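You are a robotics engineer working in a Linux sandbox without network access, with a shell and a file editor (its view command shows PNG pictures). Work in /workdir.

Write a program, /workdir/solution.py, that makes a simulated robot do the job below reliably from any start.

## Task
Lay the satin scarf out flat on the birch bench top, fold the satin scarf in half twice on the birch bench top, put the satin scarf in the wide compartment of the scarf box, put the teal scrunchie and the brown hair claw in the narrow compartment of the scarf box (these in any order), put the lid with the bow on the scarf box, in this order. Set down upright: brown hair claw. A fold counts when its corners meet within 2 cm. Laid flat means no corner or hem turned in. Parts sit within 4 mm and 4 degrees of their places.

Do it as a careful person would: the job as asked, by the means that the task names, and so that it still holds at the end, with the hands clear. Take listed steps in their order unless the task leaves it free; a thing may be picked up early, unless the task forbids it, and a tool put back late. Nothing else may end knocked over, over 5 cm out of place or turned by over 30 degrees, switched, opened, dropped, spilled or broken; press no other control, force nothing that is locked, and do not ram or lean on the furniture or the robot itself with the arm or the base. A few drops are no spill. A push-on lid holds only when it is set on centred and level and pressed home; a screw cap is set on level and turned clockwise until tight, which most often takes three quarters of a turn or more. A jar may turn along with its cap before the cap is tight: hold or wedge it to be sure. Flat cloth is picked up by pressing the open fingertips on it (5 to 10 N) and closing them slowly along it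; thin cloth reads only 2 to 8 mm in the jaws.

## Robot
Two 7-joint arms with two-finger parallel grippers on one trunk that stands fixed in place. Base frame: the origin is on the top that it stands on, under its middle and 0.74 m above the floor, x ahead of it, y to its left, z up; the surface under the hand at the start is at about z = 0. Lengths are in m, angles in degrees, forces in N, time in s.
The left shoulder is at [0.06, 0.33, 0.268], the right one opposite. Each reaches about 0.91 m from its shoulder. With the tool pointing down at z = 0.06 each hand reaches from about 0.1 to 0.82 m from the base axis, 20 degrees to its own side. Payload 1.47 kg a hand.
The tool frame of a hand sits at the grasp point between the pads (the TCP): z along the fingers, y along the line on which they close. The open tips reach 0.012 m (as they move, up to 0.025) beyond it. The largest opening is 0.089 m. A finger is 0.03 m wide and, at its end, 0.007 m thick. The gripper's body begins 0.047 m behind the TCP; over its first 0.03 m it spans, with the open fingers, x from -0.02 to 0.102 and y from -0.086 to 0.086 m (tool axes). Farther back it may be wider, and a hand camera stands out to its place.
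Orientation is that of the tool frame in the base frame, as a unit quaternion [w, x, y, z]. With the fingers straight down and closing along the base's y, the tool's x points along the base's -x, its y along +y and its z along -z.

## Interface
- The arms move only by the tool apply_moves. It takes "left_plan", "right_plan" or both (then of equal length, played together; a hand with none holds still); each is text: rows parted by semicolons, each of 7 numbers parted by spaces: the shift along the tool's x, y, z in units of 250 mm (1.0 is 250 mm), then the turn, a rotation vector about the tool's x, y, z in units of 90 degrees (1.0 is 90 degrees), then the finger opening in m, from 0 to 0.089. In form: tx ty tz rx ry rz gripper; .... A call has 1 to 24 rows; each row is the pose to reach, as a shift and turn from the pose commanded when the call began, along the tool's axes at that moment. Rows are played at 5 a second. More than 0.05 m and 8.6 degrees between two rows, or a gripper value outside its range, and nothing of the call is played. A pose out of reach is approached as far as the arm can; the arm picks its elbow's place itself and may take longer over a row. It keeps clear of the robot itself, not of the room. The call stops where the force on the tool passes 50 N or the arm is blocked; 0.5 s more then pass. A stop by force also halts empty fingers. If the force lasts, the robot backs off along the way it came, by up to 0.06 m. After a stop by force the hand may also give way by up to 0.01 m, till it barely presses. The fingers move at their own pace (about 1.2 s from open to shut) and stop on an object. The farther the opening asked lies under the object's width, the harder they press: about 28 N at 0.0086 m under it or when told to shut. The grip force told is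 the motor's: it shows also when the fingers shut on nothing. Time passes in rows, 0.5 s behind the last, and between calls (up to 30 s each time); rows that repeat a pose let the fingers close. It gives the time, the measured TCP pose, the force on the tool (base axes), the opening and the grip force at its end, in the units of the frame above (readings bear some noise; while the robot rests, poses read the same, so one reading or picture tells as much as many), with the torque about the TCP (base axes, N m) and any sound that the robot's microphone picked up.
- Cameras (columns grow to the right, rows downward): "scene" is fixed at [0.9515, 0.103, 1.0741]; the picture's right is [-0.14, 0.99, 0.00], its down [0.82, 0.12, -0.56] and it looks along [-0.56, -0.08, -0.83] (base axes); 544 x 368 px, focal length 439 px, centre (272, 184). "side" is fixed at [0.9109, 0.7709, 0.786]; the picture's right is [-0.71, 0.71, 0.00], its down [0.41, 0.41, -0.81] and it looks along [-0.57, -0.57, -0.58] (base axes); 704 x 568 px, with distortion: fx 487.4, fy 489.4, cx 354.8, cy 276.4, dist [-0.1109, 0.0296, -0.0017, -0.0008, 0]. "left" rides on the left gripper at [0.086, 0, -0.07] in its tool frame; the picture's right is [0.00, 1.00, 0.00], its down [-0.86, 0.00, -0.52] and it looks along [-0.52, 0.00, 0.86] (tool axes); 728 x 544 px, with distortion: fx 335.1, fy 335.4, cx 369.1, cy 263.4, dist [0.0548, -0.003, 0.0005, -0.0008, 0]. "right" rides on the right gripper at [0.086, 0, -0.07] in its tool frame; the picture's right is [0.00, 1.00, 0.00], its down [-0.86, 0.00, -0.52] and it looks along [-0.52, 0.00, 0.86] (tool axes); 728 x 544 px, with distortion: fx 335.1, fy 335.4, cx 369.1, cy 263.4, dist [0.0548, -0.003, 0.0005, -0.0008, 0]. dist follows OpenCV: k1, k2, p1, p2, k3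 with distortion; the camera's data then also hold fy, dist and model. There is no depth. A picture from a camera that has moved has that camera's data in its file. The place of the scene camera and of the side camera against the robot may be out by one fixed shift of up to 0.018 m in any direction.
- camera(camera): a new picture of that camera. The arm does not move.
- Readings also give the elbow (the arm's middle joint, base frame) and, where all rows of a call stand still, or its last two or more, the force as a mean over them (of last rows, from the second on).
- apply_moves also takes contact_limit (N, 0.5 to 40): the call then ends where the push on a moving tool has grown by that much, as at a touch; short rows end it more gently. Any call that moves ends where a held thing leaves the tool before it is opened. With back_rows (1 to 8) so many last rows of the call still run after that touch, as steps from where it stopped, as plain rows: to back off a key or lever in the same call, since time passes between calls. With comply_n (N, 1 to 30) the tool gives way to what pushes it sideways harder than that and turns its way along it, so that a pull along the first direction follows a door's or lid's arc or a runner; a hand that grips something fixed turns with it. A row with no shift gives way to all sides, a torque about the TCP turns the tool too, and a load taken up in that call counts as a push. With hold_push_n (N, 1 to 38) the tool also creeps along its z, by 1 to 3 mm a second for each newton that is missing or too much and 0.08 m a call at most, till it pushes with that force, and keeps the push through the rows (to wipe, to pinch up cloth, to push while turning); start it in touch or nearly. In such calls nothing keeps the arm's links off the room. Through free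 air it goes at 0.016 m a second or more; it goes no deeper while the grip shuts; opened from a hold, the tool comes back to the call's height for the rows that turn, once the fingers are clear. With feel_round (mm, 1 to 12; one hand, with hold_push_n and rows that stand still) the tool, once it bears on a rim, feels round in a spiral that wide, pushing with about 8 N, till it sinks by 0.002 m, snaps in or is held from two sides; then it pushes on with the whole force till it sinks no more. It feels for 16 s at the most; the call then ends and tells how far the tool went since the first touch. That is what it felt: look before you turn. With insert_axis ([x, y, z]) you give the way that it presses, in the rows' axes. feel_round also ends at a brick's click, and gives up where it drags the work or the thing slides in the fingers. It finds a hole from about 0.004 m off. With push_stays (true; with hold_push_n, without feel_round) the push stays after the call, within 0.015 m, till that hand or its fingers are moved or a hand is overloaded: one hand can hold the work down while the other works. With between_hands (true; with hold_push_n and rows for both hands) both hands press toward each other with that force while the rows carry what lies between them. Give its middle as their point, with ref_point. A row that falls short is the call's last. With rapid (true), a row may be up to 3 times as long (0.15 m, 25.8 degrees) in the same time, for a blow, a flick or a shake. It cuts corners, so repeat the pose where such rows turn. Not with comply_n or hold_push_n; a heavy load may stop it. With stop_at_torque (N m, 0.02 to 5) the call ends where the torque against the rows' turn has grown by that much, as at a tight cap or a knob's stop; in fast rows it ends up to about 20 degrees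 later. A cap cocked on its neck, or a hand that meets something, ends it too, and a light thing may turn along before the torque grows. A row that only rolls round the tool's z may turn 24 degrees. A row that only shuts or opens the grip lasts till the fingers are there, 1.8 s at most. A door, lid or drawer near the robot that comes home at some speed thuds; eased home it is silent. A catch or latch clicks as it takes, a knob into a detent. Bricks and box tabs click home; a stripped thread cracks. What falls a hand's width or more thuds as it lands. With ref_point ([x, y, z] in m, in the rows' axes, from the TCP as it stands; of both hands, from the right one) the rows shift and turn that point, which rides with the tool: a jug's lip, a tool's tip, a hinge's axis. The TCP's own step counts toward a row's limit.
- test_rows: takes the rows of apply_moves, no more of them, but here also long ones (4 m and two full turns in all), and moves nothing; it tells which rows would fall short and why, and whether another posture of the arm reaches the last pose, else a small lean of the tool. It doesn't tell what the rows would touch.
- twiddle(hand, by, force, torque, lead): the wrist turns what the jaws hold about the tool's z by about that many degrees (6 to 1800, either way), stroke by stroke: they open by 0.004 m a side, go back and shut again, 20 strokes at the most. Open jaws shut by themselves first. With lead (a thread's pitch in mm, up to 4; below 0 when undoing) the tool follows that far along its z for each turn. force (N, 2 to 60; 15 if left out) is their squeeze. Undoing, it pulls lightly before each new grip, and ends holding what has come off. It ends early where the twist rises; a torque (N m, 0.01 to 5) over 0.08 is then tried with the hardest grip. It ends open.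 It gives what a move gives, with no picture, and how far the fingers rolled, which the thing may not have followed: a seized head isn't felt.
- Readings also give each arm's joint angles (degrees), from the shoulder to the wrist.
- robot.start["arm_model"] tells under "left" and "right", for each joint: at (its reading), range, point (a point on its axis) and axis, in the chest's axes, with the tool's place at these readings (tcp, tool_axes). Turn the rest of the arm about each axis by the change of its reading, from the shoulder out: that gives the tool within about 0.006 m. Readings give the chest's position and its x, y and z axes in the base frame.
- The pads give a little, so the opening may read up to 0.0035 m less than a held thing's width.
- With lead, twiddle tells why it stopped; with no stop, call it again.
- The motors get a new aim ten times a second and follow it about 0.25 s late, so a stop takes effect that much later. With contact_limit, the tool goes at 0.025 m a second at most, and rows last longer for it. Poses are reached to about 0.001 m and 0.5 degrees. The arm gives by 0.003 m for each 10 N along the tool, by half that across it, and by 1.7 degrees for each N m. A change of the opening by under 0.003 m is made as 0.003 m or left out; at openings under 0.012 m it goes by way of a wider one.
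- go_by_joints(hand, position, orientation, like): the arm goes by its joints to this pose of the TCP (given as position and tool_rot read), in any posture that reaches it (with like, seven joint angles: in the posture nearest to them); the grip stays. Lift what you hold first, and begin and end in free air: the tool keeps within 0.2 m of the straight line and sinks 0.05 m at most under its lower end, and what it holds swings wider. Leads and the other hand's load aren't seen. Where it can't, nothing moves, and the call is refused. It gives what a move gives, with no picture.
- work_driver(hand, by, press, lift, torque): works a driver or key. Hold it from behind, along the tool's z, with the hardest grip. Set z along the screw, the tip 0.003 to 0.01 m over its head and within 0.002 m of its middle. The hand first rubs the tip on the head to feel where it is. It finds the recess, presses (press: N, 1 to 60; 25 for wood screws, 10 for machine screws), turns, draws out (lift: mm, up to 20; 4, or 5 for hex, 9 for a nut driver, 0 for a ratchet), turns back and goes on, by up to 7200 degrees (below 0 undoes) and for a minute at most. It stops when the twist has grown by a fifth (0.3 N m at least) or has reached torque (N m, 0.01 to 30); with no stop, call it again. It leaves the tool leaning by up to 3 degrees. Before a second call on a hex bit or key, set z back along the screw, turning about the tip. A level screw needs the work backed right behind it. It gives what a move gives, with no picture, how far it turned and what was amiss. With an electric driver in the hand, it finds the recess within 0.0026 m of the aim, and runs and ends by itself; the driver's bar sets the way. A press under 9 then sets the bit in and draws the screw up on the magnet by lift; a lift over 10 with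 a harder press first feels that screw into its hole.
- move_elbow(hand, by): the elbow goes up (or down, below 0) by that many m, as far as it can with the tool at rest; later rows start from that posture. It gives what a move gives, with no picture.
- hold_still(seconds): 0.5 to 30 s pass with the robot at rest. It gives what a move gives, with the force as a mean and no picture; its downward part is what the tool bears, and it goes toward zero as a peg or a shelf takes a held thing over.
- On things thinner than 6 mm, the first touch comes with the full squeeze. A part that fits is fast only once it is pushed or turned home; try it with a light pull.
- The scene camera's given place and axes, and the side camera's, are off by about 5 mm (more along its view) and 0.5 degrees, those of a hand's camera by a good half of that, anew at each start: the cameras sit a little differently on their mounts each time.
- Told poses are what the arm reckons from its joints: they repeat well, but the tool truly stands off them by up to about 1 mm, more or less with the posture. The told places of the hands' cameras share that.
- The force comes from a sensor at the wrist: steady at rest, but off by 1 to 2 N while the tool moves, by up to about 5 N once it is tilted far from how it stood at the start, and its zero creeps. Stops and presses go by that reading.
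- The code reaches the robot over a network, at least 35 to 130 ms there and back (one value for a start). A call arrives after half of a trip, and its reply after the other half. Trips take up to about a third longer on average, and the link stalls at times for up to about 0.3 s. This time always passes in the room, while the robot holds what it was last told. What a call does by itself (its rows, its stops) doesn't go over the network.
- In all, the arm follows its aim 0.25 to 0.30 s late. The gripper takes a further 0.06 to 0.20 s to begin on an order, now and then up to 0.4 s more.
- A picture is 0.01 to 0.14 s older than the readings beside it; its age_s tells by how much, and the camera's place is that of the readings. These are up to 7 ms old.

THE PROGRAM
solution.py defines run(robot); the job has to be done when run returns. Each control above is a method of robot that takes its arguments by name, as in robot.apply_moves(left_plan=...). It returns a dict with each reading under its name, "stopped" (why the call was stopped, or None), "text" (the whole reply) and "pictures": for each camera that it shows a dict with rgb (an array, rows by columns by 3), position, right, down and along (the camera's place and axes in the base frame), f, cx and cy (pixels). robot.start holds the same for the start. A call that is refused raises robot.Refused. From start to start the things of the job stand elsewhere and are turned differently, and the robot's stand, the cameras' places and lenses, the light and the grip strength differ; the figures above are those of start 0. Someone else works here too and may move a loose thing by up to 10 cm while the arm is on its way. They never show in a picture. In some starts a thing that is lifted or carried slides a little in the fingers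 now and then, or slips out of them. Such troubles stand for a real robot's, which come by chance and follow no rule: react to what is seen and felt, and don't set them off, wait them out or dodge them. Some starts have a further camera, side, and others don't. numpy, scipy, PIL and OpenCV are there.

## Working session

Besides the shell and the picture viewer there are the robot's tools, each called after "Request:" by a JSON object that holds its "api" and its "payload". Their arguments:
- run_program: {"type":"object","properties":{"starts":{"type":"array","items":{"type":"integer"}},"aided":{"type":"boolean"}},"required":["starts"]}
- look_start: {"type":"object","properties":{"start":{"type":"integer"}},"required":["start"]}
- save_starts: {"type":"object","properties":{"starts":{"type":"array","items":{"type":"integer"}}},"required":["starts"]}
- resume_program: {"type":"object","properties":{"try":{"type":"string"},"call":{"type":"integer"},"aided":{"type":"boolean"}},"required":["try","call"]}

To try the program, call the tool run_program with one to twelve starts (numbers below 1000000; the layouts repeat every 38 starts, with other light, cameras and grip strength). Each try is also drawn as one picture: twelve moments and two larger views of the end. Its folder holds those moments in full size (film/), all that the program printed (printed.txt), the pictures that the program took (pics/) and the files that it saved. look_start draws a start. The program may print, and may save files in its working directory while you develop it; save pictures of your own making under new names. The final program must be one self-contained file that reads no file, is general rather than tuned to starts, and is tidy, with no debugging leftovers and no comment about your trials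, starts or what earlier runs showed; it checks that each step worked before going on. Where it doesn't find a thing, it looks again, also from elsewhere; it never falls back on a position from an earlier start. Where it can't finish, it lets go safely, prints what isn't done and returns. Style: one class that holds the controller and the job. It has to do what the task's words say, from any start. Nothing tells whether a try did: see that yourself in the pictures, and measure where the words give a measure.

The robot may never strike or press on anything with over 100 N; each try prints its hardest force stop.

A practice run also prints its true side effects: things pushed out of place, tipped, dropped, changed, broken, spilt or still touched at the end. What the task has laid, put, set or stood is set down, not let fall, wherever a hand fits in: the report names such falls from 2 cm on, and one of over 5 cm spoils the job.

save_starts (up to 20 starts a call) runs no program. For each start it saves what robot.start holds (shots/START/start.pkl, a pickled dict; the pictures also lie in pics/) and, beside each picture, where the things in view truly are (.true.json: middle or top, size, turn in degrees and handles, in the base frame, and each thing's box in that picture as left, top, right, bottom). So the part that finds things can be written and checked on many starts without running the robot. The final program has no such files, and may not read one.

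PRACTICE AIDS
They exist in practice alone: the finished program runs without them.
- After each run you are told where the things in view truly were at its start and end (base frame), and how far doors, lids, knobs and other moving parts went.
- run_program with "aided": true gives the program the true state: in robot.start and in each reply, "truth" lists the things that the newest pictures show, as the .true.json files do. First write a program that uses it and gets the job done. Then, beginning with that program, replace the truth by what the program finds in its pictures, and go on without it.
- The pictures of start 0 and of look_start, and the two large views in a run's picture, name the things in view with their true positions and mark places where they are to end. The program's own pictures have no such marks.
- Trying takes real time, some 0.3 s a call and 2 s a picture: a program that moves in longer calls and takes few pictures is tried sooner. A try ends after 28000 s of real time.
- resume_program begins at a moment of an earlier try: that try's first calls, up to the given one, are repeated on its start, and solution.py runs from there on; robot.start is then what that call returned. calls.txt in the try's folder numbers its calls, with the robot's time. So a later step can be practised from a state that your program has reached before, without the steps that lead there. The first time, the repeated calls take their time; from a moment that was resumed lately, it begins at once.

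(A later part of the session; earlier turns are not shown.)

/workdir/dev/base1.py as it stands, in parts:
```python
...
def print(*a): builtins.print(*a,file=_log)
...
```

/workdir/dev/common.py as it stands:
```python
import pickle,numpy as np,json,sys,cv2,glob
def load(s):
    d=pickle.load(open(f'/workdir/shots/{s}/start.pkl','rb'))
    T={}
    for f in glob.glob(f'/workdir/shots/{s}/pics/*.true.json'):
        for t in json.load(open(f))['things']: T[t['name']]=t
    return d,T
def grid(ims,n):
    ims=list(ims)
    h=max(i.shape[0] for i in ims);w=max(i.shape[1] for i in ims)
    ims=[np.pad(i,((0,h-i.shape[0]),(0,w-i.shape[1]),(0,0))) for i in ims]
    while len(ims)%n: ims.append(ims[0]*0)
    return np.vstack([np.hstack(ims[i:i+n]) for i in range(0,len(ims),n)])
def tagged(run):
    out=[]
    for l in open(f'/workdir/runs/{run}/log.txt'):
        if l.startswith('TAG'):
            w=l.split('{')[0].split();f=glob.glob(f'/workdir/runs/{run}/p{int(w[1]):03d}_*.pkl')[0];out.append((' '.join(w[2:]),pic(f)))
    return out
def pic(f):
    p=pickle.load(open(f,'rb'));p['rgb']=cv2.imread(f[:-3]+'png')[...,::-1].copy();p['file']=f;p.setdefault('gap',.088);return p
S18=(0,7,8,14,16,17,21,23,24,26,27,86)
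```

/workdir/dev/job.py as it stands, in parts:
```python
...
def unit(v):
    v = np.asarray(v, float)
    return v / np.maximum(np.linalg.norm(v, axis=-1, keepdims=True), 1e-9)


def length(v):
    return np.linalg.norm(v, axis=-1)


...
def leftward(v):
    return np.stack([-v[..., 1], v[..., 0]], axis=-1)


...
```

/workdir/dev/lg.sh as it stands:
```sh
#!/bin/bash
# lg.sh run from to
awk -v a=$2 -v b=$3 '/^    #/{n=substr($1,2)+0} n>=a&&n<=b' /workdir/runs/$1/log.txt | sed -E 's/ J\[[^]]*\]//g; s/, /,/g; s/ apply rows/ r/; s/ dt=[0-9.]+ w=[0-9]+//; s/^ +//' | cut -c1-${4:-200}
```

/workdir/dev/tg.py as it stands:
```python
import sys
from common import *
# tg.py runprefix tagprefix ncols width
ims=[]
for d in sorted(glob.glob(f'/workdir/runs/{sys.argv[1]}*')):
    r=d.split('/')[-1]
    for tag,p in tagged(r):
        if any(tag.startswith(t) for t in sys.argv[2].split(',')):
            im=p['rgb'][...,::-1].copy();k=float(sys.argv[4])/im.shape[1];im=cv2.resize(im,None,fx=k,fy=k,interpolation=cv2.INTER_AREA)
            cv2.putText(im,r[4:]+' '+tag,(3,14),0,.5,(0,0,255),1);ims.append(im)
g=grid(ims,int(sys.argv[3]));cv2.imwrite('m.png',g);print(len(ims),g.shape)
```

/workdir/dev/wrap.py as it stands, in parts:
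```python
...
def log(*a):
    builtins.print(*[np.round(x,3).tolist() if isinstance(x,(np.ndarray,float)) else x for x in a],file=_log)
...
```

```bash
cd /workdir/dev; ./lg.sh 024_start579 108 122 230; cat > v3.py <<'E'
from common import *
import re
from job import unit,length,leftward
for run,lean in (('020',22),('024',10)):
  for d in sorted(glob.glob('/workdir/runs/%s*'%run)):
    L=open(d+'/log.txt').read().split('\n');cur=None
    for i,l in enumerate(L):
        m=re.match(r'FOLD (\d)( d (\d+))?',l)
        if m: cur=dict(n=int(m[1]),D=int(m[3] or 37+3*int(m[1])),pics=[],hands=[],held=None)
        if cur is None: continue
        m=re.match(r'  pic \d+ \w+ (\[\[.*\]\])',l)
        if m: cur['pics'].append(np.array(eval(m[1])))
        if l.startswith('    #'):
            h=re.findall(r'\|[lr] (\[.*?\])',l)
            if len(h)==2: cur['hands'].append(np.array([eval(x) for x in h]))
        if l.startswith('HELD') and cur['held'] is None: cur['held']=cur['hands'][-1]
        if re.match(r'SNAP (92|low)',l): cur['low']=(cur['hands'][-1],cur['pics'][-1],cur['pics'][-2 if run=='024' else -1],cur['hands'][-2])
        if l.startswith('ERR') and 'low' in cur:
            H,C,C92,H92=cur['low'];C0=cur['pics'][0];F=cur['pics'][-1];u=unit((H-cur['held'])[:,:2].sum(0));v=leftward(u);out=[]
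            top=(C0[:,:2]-C0[:,:2].mean(0))@u<0
            if length((H-cur['held'])[:,:2]).min()>.2:
              for k in range(2):
                near=np.abs((C0[:,:2]-H[k,:2])@v)<.06
                if not (near&top).any() or not (near&~top).any(): continue
                t=lambda X,s:X[near&s,:2].mean(0)
                depth=(cur['held'][k,:2]-t(C0,top))@u;tip=H[k,:2]-.026*np.sin(np.radians(lean))*u
                x=(t(C,~top)-tip)@u-depth;e=(t(F,top)-t(F,~top))@u
                out.append('D%3d s92%3d slow%3d sfin%3d x%4d e%4d r%4d v%4d|'%tuple(np.round(1e3*np.array([depth,(t(C92,~top)-t(C0,~top))@u,(t(C,~top)-t(C0,~top))@u,(t(F,~top)-t(C0,~top))@u,x,e,e+x,(t(F,top)-t(F,~top))@v]))))
              print(run,d[-3:],cur['n'],*out)
            cur=None
E
python3 v3.py | sort -k1,1 -k3,3 -s
```

```text
#108 r 11  t=165 |l [0.283,-0.129,0.028] F[-0.1,-0.3,1.2] gap 0.0031/7.4 |r [0.296,-0.256,0.028] F[-0.5,0.1,3.8] gap 0.0036/7.5
! 108 stops so far: 1,the hardest at 50 N / stopped in row 10 (right hand): the force on the tool passed its limit at 50 N (the readings are from after the stop); the commanded pose is now the measured one
#109 r 1  t=166 |l [0.283,-0.129,0.028] F[-0.2,-0.2,1.1] gap 0.0031/7.7 |r [0.296,-0.256,0.028] F[-0.4,0.1,3.6] gap 0.0036/7.7
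! 109 stops so far: 1,the hardest at 50 N
#110 r 2  t=167 |l [0.283,-0.128,0.042] F[-0.1,-0.2,0.1] gap 0.0031/7.4 |r [0.295,-0.256,0.041] F[-0.3,-0.2,0.0] gap 0.0036/7.8
! 110 stops so far: 1,the hardest at 50 N
pic 111 left [[0.607,-0.254,0.005],[0.601,-0.247,0.012],[0.295,-0.258,0.018],[0.295,-0.274,0.013]] 0.46 0.036
TAG 111 pin2 37
pic 112 right [[0.607,-0.254,0.005],[0.601,-0.247,0.012],[0.295,-0.258,0.018],[0.295,-0.274,0.013]] 0.46 0.036
TAG 112 pin2 37
HELD 3.1 3.6 [27 30 -4 -3] z[13 18 12 5]
#113 r 16  t=172 |l [0.556,-0.112,0.063] F[-0.2,0.0,0.1] gap 0.0031/6.8 |r [0.554,-0.238,0.062] F[-0.3,-0.3,0.0] gap 0.0036/7.1
! 113 stops so far: 1,the hardest at 50 N
pic 114 left [[0.608,-0.257,0.005],[0.602,-0.249,0.012],[0.55,-0.24,0.04],[0.55,-0.256,0.035]] 0.25 0.057
pic 115 right [[0.608,-0.257,0.005],[0.602,-0.249,0.012],[0.55,-0.24,0.04],[0.55,-0.256,0.035]] 0.25 0.057
#116 r 4  t=174 |l [0.589,-0.113,0.034] F[-0.4,-0.6,1.9] gap 0.0036/7.7 |r [0.576,-0.238,0.033] F[-0.4,-0.4,0.3] gap 0.0036/7.4
! 116 stops so far: 1,the hardest at 50 N
SNAP z[35 40 12 5]
pic 117 scene [[0.614,-0.255,0.005],[0.608,-0.247,0.012],[0.571,-0.241,0.011],[0.571,-0.256,0.007]] 0.25 0.029
SNAP low [-46 -45 -8 -3][-84 -69 -77 -86]
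#118 r 1  t=175 |l [0.589,-0.113,0.034] F[-0.2,-0.2,0.2] gap 0.0127/0.0 |r [0.576,-0.239,0.033] F[-0.5,-0.4,0.4] gap 0.0125/0.1
! 118 stops so far: 1,the hardest at 50 N
#119 r 7  t=177 |l [0.635,-0.11,0.034] F[-0.5,0.0,0.1] gap 0.0127/0.0 |r [0.622,-0.236,0.034] F[-0.4,0.1,0.3] gap 0.0125/0.1
! 119 stops so far: 1,the hardest at 50 N
#120 r 2  t=179 |l [0.635,-0.11,0.074] F[-0.1,-0.3,0.4] gap 0.0127/0.1 |r [0.623,-0.236,0.074] F[-0.3,0.0,0.1] gap 0.0125/0.1
! 120 stops so far: 1,the hardest at 50 N
#121 r 18 {'rapid': True} t=183 |l [0.405,0.49,0.144] F[-0.1,-0.2,0.3] gap 0.0127/0.0 |r [0.396,-0.137,0.494] F[-0.9,0.1,-0.6] gap 0.0876/0.1
! 121 stops so far: 1,the hardest at 50 N
pic 122 right [[0.514,-0.167,-0.74],[0.649,-0.04,-0.736],[0.782,-0.003,-0.733],[0.793,-0.049,-0.737]] 0.4 -0.67
020 134 1 D 40 s92 -1 slow -1 sfin  0 x   0 e -61 r -61 v  -2| D 39 s92  8 slow  8 sfin 30 x   3 e -91 r -88 v  -4|
020 134 1 D 41 s92 -1 slow -1 sfin -2 x   3 e   1 r   4 v  -4| D 37 s92  8 slow  8 sfin 21 x   0 e -36 r -36 v  -4|
020 137 1 D 38 s92 -1 slow -1 sfin  0 x   8 e  -9 r  -1 v  -5| D 36 s92  9 slow  9 sfin 24 x   3 e -12 r  -9 v  -1|
020 137 1 D 39 s92 10 slow 10 sfin 46 x  -2 e -13 r -15 v   1| D 38 s92  3 slow  3 sfin  2 x  10 e -24 r -14 v  -6|
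020 164 1 D 41 s92 -2 slow -2 sfin  8 x   8 e  -3 r   5 v  -7| D 40 s92 18 slow 18 sfin 24 x   2 e -10 r  -8 v   1|
020 t52 1 D 39 s92  6 slow  6 sfin 13 x   6 e  -1 r   6 v   4| D 40 s92  0 slow  0 sfin  1 x   9 e  -5 r   3 v   4|
020 t59 1 D 41 s92  0 slow  0 sfin -1 x   9 e   3 r  12 v  -3| D 38 s92  8 slow  8 sfin 25 x   4 e  -4 r   1 v   2|
020 t59 1 D 39 s92  4 slow  4 sfin 10 x   6 e  -4 r   2 v   2| D 40 s92  3 slow  3 sfin  3 x  -1 e   4 r   3 v   0|
020 t81 1 D 39 s92  4 slow  4 sfin 62 x   6 e -87 r -81 v  23| D 41 s92 -1 slow -1 sfin-10 x   4 e -77 r -73 v  14|
020 t81 1 D 41 s92 -3 slow -3 sfin-80 x   8 e-101 r -93 v -43| D 38 s92  0 slow  0 sfin-317 x  13 e-220 r-207 v 224|
020 t89 1 D 41 s92 -1 slow -1 sfin-12 x   2 e -74 r -72 v  18| D 36 s92 -2 slow -2 sfin 66 x  10 e -74 r -64 v  17|
020 t98 1 D 39 s92 11 slow 11 sfin 22 x   5 e -62 r -57 v   8| D 40 s92 -5 slow -5 sfin -4 x   9 e -86 r -77 v   9|
020 t98 1 D 35 s92 -1 slow -1 sfin  2 x  15 e -18 r  -2 v   2| D 40 s92  6 slow  6 sfin  7 x   9 e   1 r  11 v   1|
020 t98 1 D 41 s92  4 slow  4 sfin  6 x   8 e  -4 r   4 v   1| D 40 s92  1 slow  1 sfin  0 x   8 e   1 r   8 v  -4|
020 134 2 D 42 s92 12 slow 12 sfin118 x  -3 e -78 r -80 v  84|
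020 134 2 D 41 s92  3 slow  3 sfin 49 x   5 e  -9 r  -4 v  14|
020 137 2 D 43 s92  5 slow  5 sfin 12 x   3 e  -8 r  -6 v   1|
020 137 2 D 38 s92 -5 slow -5 sfin-12 x  14 e   8 r  22 v -11|
020 164 2 D 40 s92 -1 slow -1 sfin -4 x   4 e -75 r -72 v -60|
020 t52 2 D 43 s92  4 slow  4 sfin  8 x   2 e -11 r  -9 v  -7|
020 t59 2 D 44 s92  7 slow  7 sfin 15 x   0 e  -7 r  -7 v   1|
020 t59 2 D 41 s92  0 slow  0 sfin  4 x   5 e  -4 r   2 v  -6|
020 t81 2 D 41 s92  7 slow  7 sfin 20 x   4 e -13 r  -9 v  19|
020 t89 2 D 42 s92 -2 slow -2 sfin  3 x  10 e -24 r -14 v  35|
020 t98 2 D 44 s92 15 slow 15 sfin 38 x  -4 e   2 r  -1 v -34|
020 t98 2 D 41 s92  7 slow  7 sfin 24 x  -7 e -14 r -21 v -29|
020 t98 2 D 41 s92  4 slow  4 sfin 14 x   1 e  -3 r  -3 v   0|
024 570 1 D 24 s92 -3 slow  8 sfin  8 x   4 e  -5 r  -1 v  -8| D 21 s92  5 slow  3 sfin  3 x   3 e -14 r -11 v  -6|
024 571 1 D 31 s92  7 slow 16 sfin 53 x   3 e  -7 r  -4 v   1| D 32 s92  7 slow 15 sfin 21 x  10 e -19 r  -9 v   1|
024 572 1 D 24 s92  7 slow  9 sfin  9 x   1 e -12 r -11 v   2| D 28 s92  3 slow 22 sfin 24 x   8 e  -9 r  -1 v  -2|
024 573 1 D 35 s92  5 slow  8 sfin  6 x   0 e  -9 r  -9 v   0| D 31 s92  6 slow 12 sfin 57 x  12 e -15 r  -3 v  -1|
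024 576 1 D 23 s92  1 slow  6 sfin 31 x   4 e  -1 r   3 v   4| D 23 s92 -6 slow  8 sfin 24 x  13 e   9 r  22 v  14|
024 579 1 D 25 s92  6 slow 12 sfin 13 x  18 e -20 r  -2 v  -2| D 33 s92  5 slow 12 sfin 14 x   5 e  -7 r  -2 v  -5|
024 580 1 D 25 s92 -4 slow -5 sfin 16 x  -2 e   7 r   6 v  -4| D 22 s92  4 slow 15 sfin 44 x  15 e  -5 r  10 v  -2|
024 582 1 D 24 s92 -2 slow  3 sfin 35 x   4 e  -1 r   3 v   1| D 28 s92  1 slow  4 sfin  8 x  -3 e   3 r   0 v  -1|
024 589 1 D 35 s92  7 slow 14 sfin 16 x   1 e -10 r  -9 v   5| D 35 s92  5 slow 13 sfin 13 x   6 e -13 r  -7 v   2|
024 591 1 D 32 s92  8 slow 11 sfin  6 x   6 e -15 r  -9 v  -6| D 31 s92  5 slow  8 sfin 66 x   6 e  -9 r  -3 v  -5|
024 594 1 D 23 s92 -8 slow -5 sfin 33 x   3 e -17 r -13 v   5| D 27 s92 10 slow 29 sfin 22 x  14 e -54 r -40 v  12|
024 570 2 D 30 s92  5 slow  8 sfin 51 x   8 e  -1 r   6 v   1|
024 571 2 D 35 s92 17 slow 23 sfin 26 x  15 e -30 r -14 v   3|
024 572 2 D 28 s92  9 slow 28 sfin 55 x  17 e  -6 r  10 v   4|
024 573 2 D 24 s92 13 slow 30 sfin 31 x  19 e -14 r   4 v   0|
024 576 2 D 26 s92  1 slow  5 sfin  6 x  -2 e -92 r -94 v -67|
024 580 2 D 25 s92  4 slow  9 sfin  9 x   4 e -77 r -73 v -58|
024 582 2 D 32 s92  7 slow 11 sfin 48 x   7 e  15 r  22 v -13|
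024 589 2 D 24 s92  4 slow 15 sfin 14 x  12 e  -7 r   5 v  -3|
024 591 2 D 37 s92  5 slow  7 sfin 19 x  -3 e-121 r-124 v  -6|
```

```bash
cd /workdir/dev; python3 tg.py 024 fold1,fold2,xfer 7 280
```

```text
36 (1254, 1960, 3)
```

View /workdir/dev/m.png

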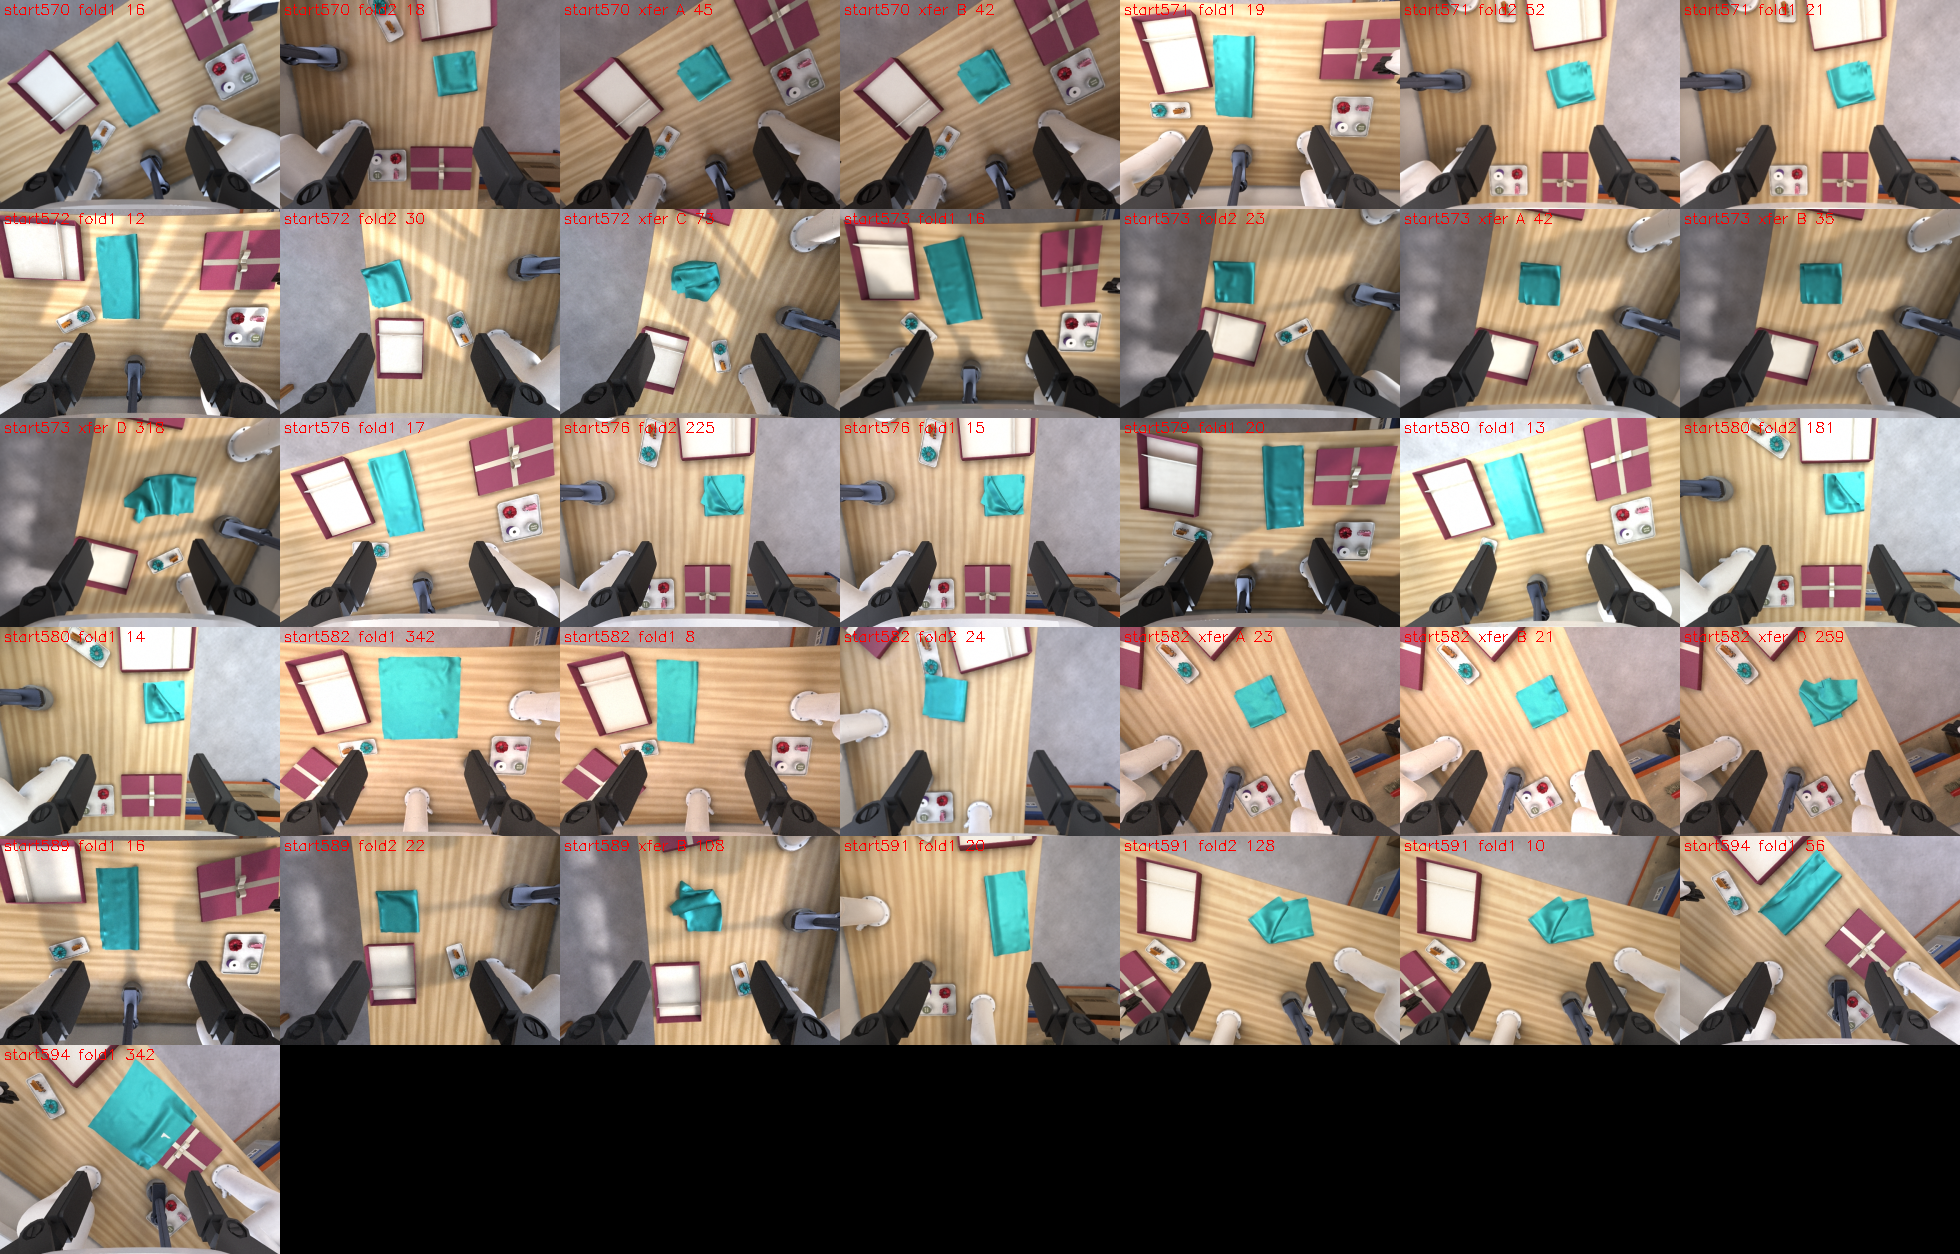

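```bash
cd /workdir/dev; wc -l src/*.py; cat src/a_head.py src/b_arm.py
```

```text
  148 src/a_head.py
  229 src/b_arm.py
  100 src/c_see.py
  223 src/d_things.py
   76 src/e_scarf.py
  242 src/f_cloth.py
  134 src/g_fold.py
  192 src/h_job.py
 1344 total
"""Spread a scarf, fold it twice, box it with a scrunchie and a hair claw, and put the lid on.

A hand pose is six numbers: the place of the shut fingertips, the heading of the tool's x axis (the side of
its camera) in degrees, and the level vector, in degrees, by which the wrist leans from over the tips.
"""
import itertools
from collections import namedtuple

import cv2
import numpy as np
from scipy import ndimage
from scipy.optimize import least_squares
from scipy.spatial.transform import Rotation

HANDS = ("left", "right")
SIDE = {"left": 1, "right": -1}
OTHER = {"left": "right", "right": "left"}

# The robot
OPEN = 0.088
TIP = 0.026
TIP_HALF_WIDTH = 0.012
CAMERA = np.array([0.086, 0.0, -0.07 - TIP])
SIGHT = np.array([-0.342, 0.0, 0.94])
UPPER_ARM, FOREARM, FOREARM_KINK, WRIST_OFFSET, WRIST_TO_TIP = 0.2977, 0.3512, 12.75, 0.076, 0.273
HAND_BALLS = np.array([
    [0, 0, -0.025, 0.022], [0, 0.04, -0.09, 0.028], [0, -0.04, -0.09, 0.028], [0, 0.02, -0.14, 0.04],
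    [0, -0.02, -0.14, 0.04], [0, 0, -0.2, 0.052], [0, 0, -0.27, 0.052], [0.086, 0, -0.105, 0.026],
    [0.055, 0, -0.14, 0.02], [-0.048, 0, -0.16, 0.028]])
REST_JOINTS = [-25, -15, 0, 138, 0, 56]
GIVE = 0.0003
CLEAR_HEIGHT = 0.085
MAX_STRAIN = 6.0

# The things
SCARF = 0.35
BITE = 0.036
GRIP_DEPTH = 0.036
PINCH_PUSH = 7
PLOUGH_PUSH = 10
PLOUGH_LEAN = {1: 1.5, 2: 2.0, 4: 0.0}
FOLD_DEPTH = {1: 0.026, 2: 0.036}
FOLD_INSET = 0.019
FOLD_ARC = [(0, 0), (0.1, 0.15), (0.3, 0.326), (0.5, 0.43), (0.72, 0.34), (0.92, 0.13)]
CREASE_DEPTH = 0.03
SIZE = {"box": np.array([0.290, 0.216, 0.042]), "lid": np.array([0.2245, 0.2985, 0.0175])}
WALL, FLOOR, BEVEL, DIVIDER, RIBBON, SKIRT = 0.0033, 0.004, 0.001, 0.0695, 0.023, 0.014
WIDE_MIDDLE, NARROW_MIDDLE = -0.037, 0.106
JAWS_FOR = {"lid": 0.05, "claw": 0.05, "scrunchie": 0.085}
GRIP_HEIGHT = {"lid": 0.02, "claw": 0.005, "scrunchie": 0.005}

# The bench and its map
BENCH_DEPTH = 0.835
CELL = 0.005
MAP = np.moveaxis(np.mgrid[-0.2:1.0:CELL, -0.9:0.95:CELL], 0, -1)

# How hanging cloth is laid: where the grips end, the way they go, by how much the cloth is turned on the way,
# how far it hangs, how high it is carried, how high the surface lies, how the hands lean at the end,
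# and how far the cloth is dragged so that its hems trail.
Lay = namedtuple("Lay", "end ahead turn hang top floor lean drag", defaults=[0.0, 0.0, 0.03])


class Unfinished(Exception):
    """A step of the job could not be done."""


def unit(v):
    v = np.asarray(v, float)
    return v / np.maximum(np.linalg.norm(v, axis=-1, keepdims=True), 1e-9)


def length(v):
    return np.linalg.norm(v, axis=-1)


def dot(a, b):
    return np.sum(a * b, axis=-1)


def cross(a, b):
    return a[..., 0] * b[..., 1] - a[..., 1] * b[..., 0]


def heading(v):
    v = np.asarray(v)
    return np.degrees(np.arctan2(v[..., 1], v[..., 0]))


def way(angle):
    return np.stack([np.cos(np.radians(angle)), np.sin(np.radians(angle))], axis=-1)


def leftward(v):
    return np.stack([-v[..., 1], v[..., 0]], axis=-1)


def wrap(angle, period=360):
    return (angle + period / 2) % period - period / 2


def over(value, limit):
    return np.maximum(value - limit, 0)


def pose(xy, z, yaw, lean=(0, 0)):
    return np.array([xy[0], xy[1], z, yaw, lean[0], lean[1]], float)


def shifted(hand_pose, xy=(0, 0), z=0.0):
    return hand_pose + pose(xy, z, 0)


def tip_reach(opening):
    """The fingers swing on an arc: how far their tips stand out at an opening."""
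    return np.sqrt(0.055**2 - (opening / 2 - 0.009) ** 2)


def oblong(middles, turn, size):
    """Places spread over oblongs of a size."""
    own = np.mgrid[-0.5:0.5:7j, -0.5:0.5:7j].reshape(2, -1).T * size
    return np.asarray(middles)[..., None, :] + own @ way([turn, turn + 90])


def outside(places, middle, turn, size):
    """How far places lie outside an oblong."""
    return (np.abs((places - middle) @ way([turn, turn + 90]).T) - np.divide(size, 2)).max(axis=-1)


class ScarfJob:
    """The controller of both arms, and the job."""

    def __init__(self, robot):
        self.robot = robot
        self.state = robot.start
        chest = np.array(self.state["chest position"])
        self.shoulder = {h: chest + self.state["arm_model"][h]["point"][0] for h in HANDS}
        self.aim = {h: self.measured(h) for h in HANDS}
        self.opening = {h: OPEN for h in HANDS}
        self.mount = {name: np.zeros(6) for name in HANDS + ("scene",)}
        self.chance = np.random.default_rng(0)
        self.unrest = 0.0
        self.places = {}
        self.front_edge = None
        self.clearance = None
        self.work_place = self.scarf_place = np.array([0.4, 0.0])
        self.work_turn = 0.0
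        self.fold_ways = []

    # ---- The arms' geometry

    @staticmethod
    def rotation(poses):
        poses = np.asarray(poses)
        zero = np.zeros(poses.shape[:-1])
        lean = Rotation.from_rotvec(np.stack([-poses[..., 5], poses[..., 4], zero], axis=-1), degrees=True)
        return lean * Rotation.from_euler("ZX", np.stack([poses[..., 3], zero + 180], axis=-1), degrees=True)

    def bearing(self, hand, place):
        return heading(np.asarray(place)[..., :2] - self.shoulder[hand][:2])

    def measured(self, hand):
        w, x, y, z = self.state[hand + "_tool_rot"]
        turn = Rotation.from_quat([x, y, z, w])
        along = turn.apply([0, 0, 1])
        tip = self.state[hand + "_position"] + TIP * along
        lean = -unit(along[:2]) * heading([-along[2], length(along[:2])])
        yaw = heading((Rotation.from_rotvec([lean[1], -lean[0], 0], degrees=True) * turn).apply([1, 0, 0]))
        near = self.bearing(hand, tip) + SIDE[hand] * self.state[hand + "_joint angles"][6]
        return pose(tip, tip[2], near + wrap(yaw - near), lean)

    def arm_shape(self, hand, poses):
        """Balls that enclose hand and forearm, and how awkward each pose is for the arm with its elbow up."""
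        axes = self.rotation(poses).as_matrix()
        along, shoulder = axes[:, :, 2], self.shoulder[hand]
        flange = poses[:, :3] - WRIST_TO_TIP * along
        outward = unit((flange - shoulder) * [1, 1, 0])
        forearm = outward
        for _ in range(3):
            offset = forearm + 0.5 * outward
            offset = unit(offset - dot(offset, along)[:, None] * along)
            wrist = flange - WRIST_OFFSET * offset
            reach, line = length(wrist - shoulder), unit(wrist - shoulder)
            upward = unit([0, 0, 1] - line[:, 2:] * line)
            rise = np.arccos(np.clip((reach**2 + FOREARM**2 - UPPER_ARM**2) / (2 * reach * FOREARM), -1, 1))[:, None]
            elbow = wrist - FOREARM * (line * np.cos(rise) - upward * np.sin(rise))
            rise = rise + np.radians(FOREARM_KINK)
            forearm = line * np.cos(rise) - upward * np.sin(rise)
        bend = np.degrees(np.arctan2(dot(forearm, offset), dot(forearm, along)))
        roll = np.abs(poses[:, 3] - heading(outward))
        centres = np.concatenate([poses[:, None, :3] + np.einsum("nij,kj->nki", axes, HAND_BALLS[:, :3]),
                                  np.linspace(wrist, elbow, 5, axis=1)[:, :4]], axis=1)
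        radii = np.r_[HAND_BALLS[:, 3], [0.058] * 4]
        to_trunk = (length(centres[..., :2]) - radii).min(axis=1)
        girth = radii[:-4] + 0.05 * (centres[:, :-4, 2] > 0.17)
        to_bases = np.min([(length(centres[:, :-4, :2] - base[:2]) - girth).min(axis=1)
                           for base in self.shoulder.values()], axis=0)
        to_wall = BENCH_DEPTH - np.maximum((self.behind_edge(centres[..., :2]) + radii).max(axis=1),
                                           self.behind_edge(elbow[:, :2]))
        strain = (20 * over(reach, 0.59) + 600 * over(reach, 0.632) + 10 * over(0.23, reach) + 300 * over(0.17, reach)
                  + 0.05 * over(20, bend) + 0.3 * over(5, bend) + 0.02 * over(roll, 100) + 0.4 * over(roll, 155)
                  + 20 * over(dot(shoulder - elbow, outward), 0.07) + 500 * over(0.067, poses[:, 2] + axes[:, 2] @ CAMERA)
                  + 300 * over(0.075, to_trunk) + 300 * over(0.09, to_bases) + 200 * over(0.06, to_wall))
        return centres, radii, strain

    def easy_lean(self, hand, place, z):
        """The lean that brings a far place within reach, or keeps the wrist clear of the robot at a near one."""
        outward = place - self.shoulder[hand][:2]
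        far = np.sqrt(0.59**2 - np.minimum(z, 0.5) ** 2) + WRIST_OFFSET
        lean = 200 * over(0.26, length(outward)) - np.minimum(200 * over(length(outward), far), 55)
        return unit(outward) * lean[..., None] + unit(place) * 200 * over(0.2, length(place))[..., None]

    def along_jaws(self, hand, towards):
        """The level direction of the line of the jaws, in the sense nearer to the given one."""
        line = leftward(way(self.aim[hand][3]))
        return line if line @ towards > 0 else -line

    def strain(self, paths):
        """How awkward paths of equal length, by hand, are at their worst, nearness of the arms included."""
        shapes = [self.arm_shape(hand, np.atleast_2d(path)) for hand, path in paths.items()]
        total = sum(shape[2].max() for shape in shapes)
        return total + self.crowding(*shapes).max() if len(shapes) == 2 else total

    @staticmethod
    def crowding(one, other):
        gap = (length(one[0][:, :, None] - other[0][:, None]) - one[1][:, None] - other[1]).min(axis=(1, 2))
        return 30 * over(0.03, gap) + 600 * over(0.012, gap)

    def easiest(self, choices):
        """From lists of (cost, path) by hand, the paths that go best together, and their strain.

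        The jaws are the same after half a turn, so each path is also tried that way round.
        """
        short_lists = []
        for hand, options in choices.items():
            rated = []
            for cost, path in options:
                path = np.atleast_2d(path)
                roll = np.mean(path[:, 3] - self.bearing(hand, path))
                for wanted in (wrap(roll), wrap(roll + 180)):
                    turned = path + pose((0, 0), 0, wanted - roll)
                    shape = self.arm_shape(hand, turned)
                    detour = 0.001 * abs(turned[0, 3] - self.aim[hand][3]) + self.unrest * (self.chance.random() - 0.5)
                    rated.append((cost + detour + shape[2].max(), turned, shape))
            short_lists.append(sorted(rated, key=lambda entry: entry[0])[:12])
        best, idle = (np.inf, None), [self.resting_shape(hand) for hand in HANDS if hand not in choices]
        for group in itertools.product(*short_lists):
            cost = sum(entry[0] for entry in group)
            if cost < best[0]:
                cost += self.crowding(*[entry[2] for entry in group], *idle).max()
            if cost < best[0]:
                best = (cost, {hand: entry[1] for hand, entry in zip(choices, group)})
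        return best

    # ---- Moving

    def force(self, hand):
        return np.array(self.state.get(hand + "_mean force", self.state[hand + "_wrist_force"]))

    def gap(self, hand):
        return self.state[hand + "_finger_gap"]

    def rows_text(self, hand, poses, openings):
        start = self.rotation(self.aim[hand])
        turns = self.rotation(poses)
        shifts = poses[:, :3] - turns.apply([0, 0, TIP]) - self.aim[hand][:3] + start.apply([0, 0, TIP])
        rows = np.c_[start.inv().apply(shifts) / 0.25, (start.inv() * turns).as_rotvec(degrees=True) / 90, openings]
        return "; ".join(" ".join(f"{value:.5f}" for value in row) for row in rows)

    def play(self, rows, openings=None, **options):
        """Play rows of poses, by hand. True if the hands got to the end of them."""
        count = len(next(iter(rows.values())))
        rows = {hand: np.array(poses) for hand, poses in rows.items()}
        openings = {hand: np.broadcast_to((openings or {}).get(hand, self.opening[hand]), count) for hand in rows}
        for part in np.array_split(np.arange(count), -(-count // 24)):
            plans = {hand + "_plan": self.rows_text(hand, rows[hand][part], openings[hand][part]) for hand in rows}
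            self.state = self.robot.apply_moves(**plans, **options)
            arrived = not self.state["stopped"]
            for hand in rows:
                wanted, now = rows[hand][part[-1]], self.measured(hand)
                miss = length(now[:3] - wanted[:3]) + 0.002 * length(now[3:] - wanted[3:])
                miss -= 0.0006 * length(self.force(hand))
                self.opening[hand] = openings[hand][part[-1]]
                self.aim[hand] = now if self.state["stopped"] or "hold_push_n" in options or miss > 0.003 else wanted
                arrived = arrived and (miss < 0.012 or "hold_push_n" in options)
            if not arrived:
                return False
        return True

    def move(self, paths, step=0.035, openings=None, rest=0, **options):
        """Go in straight lines through poses, by hand, in steps of a row."""
        keys = {hand: np.vstack([self.aim[hand], path]) for hand, path in paths.items()}
        legs = np.array([np.diff(path, axis=0) for path in keys.values()])
        counts = np.maximum(length(legs[..., :3]) / step, (np.abs(legs[..., 3]) + length(legs[..., 4:])) / 8.4)
        counts = np.maximum(np.ceil(counts.max(axis=0)), 1).astype(int)
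        rows = {hand: np.vstack([np.linspace(a, b, n + 1)[1:] for a, b, n in zip(path, path[1:], counts)]
                                + [path[-1]] * rest) for hand, path in keys.items()}
        return self.play(rows, openings, **options)

    def set_jaws(self, hands, opening):
        for _ in range(3):
            if self.play({hand: [self.aim[hand]] for hand in hands}, {hand: opening for hand in hands}):
                break

    def rest_pose(self, hand, roll=0.0):
        return pose(self.shoulder[hand][:2] + 0.38 * way(25 * SIDE[hand]), 0.12, 25 * SIDE[hand] + roll)

    def resting_shape(self, hand):
        return self.arm_shape(hand, self.rest_pose(hand)[None])

    def route(self, hand, goal):
        """Long rows to a pose: up clear of the things, then round the shoulder."""
        def leg(start, end):
            count = max(length(end[:3] - start[:3]) / 0.075, (abs(end[3] - start[3]) + length(end[4:] - start[4:])) / 22)
            return np.linspace(start, end, int(count) + 2)

        rise = self.aim[hand][None]
        if rise[0, 2] < CLEAR_HEIGHT - 0.01:
            place = rise[0, :2]
            rise = leg(rise[0], pose(place, CLEAR_HEIGHT, rise[0, 3], self.easy_lean(hand, place, CLEAR_HEIGHT)))
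        rows = leg(rise[-1], goal)
        ends = rows[[0, -1], :2] - self.shoulder[hand][:2]
        rows[:, :2] = self.shoulder[hand][:2] + (np.linspace(*length(ends), len(rows))[:, None]
                                                 * way(np.linspace(*heading(ends), len(rows))))
        rows[1:-1, 0] = np.maximum(rows[1:-1, 0], np.sqrt(over(0.22**2, rows[1:-1, 1] ** 2)))
        return np.vstack([rise[1:], rows[1:]])

    def travel(self, goals, opening=OPEN):
        """Bring empty hands to poses through the air; a hand without a goal gets out of the way."""
        openings = {hand: opening for hand in goals}
        goals = {hand: goals.get(hand, self.rest_pose(hand)) for hand in HANDS}
        for tolerated in (1, MAX_STRAIN, np.inf):
            if not any(map(self.wound_up, HANDS)) and self.play_apart(goals, openings, tolerated):
                return
            self.withdraw({hand: self.rest_pose(hand, goal[3] - self.bearing(hand, goal)) for hand, goal in goals.items()})
        raise Unfinished("the arms cannot get to where they are needed")

    def wound_up(self, hand):
        joints = self.state[hand + "_joint angles"]
        return max(abs(joints[2]), abs(joints[4])) > 85 or joints[5] < 0

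    def withdraw(self, goals):
        """Bring both hands to poses at the side; an arm that is stuck or wound up goes by its joints."""
        self.play_apart(goals)
        for hand, goal in goals.items():
            if length(self.aim[hand][:3] - goal[:3]) > 0.02:
                self.play({hand: self.route(hand, goal)}, rapid=True)
        for hand, goal in goals.items():
            if self.wound_up(hand) or length(self.aim[hand][:3] - goal[:3]) > 0.02:
                self.state = self.robot.go_by_joints(
                    hand=hand, position=shifted(goal, z=0.08)[:3].tolist(),
                    orientation=np.roll(self.rotation(goal).as_quat(), 1).tolist(),
                    like=REST_JOINTS + [float(SIDE[hand] * (goal[3] - self.bearing(hand, goal)))])
                self.aim[hand] = self.measured(hand)

    def raise_elbows(self):
        """An elbow drifts sideways as its hand turns; bring it back up, clear of the wall and the other arm."""
        for hand in HANDS:
            flange = self.aim[hand][:3] - self.rotation(self.aim[hand]).apply([0, 0, WRIST_TO_TIP])
            if abs(cross(way(self.bearing(hand, flange)), self.state[hand + "_elbow"] - self.shoulder[hand])) > 0.06:
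                self.state = self.robot.move_elbow(hand=hand, by=0.3)

    def play_apart(self, goals, openings=None, tolerated=np.inf):
        """Go to both goals together or, where the arms would meet, one after the other. True if the hands got there."""
        routes, timings = {hand: self.route(hand, goals[hand]) for hand in HANDS}, []
        for waits in ({}, {"left": len(routes["right"])}, {"right": len(routes["left"])}):
            count = max(waits.get(hand, 0) + len(routes[hand]) for hand in HANDS)
            rows = {hand: np.vstack([self.aim[hand]] * waits.get(hand, 0) + [routes[hand]]
                                    + [routes[hand][-1]] * count)[:count] for hand in HANDS}
            crowding = self.crowding(*[self.arm_shape(hand, rows[hand]) for hand in HANDS])
            timings.append((crowding.max() - crowding[-1] + 0.7 * bool(waits), rows))
        crowding, rows = min(timings, key=lambda timing: timing[0])
        if crowding > tolerated:
            return False
        arrived = self.play(rows, openings, rapid=True)
        self.raise_elbows()
        return arrived
```

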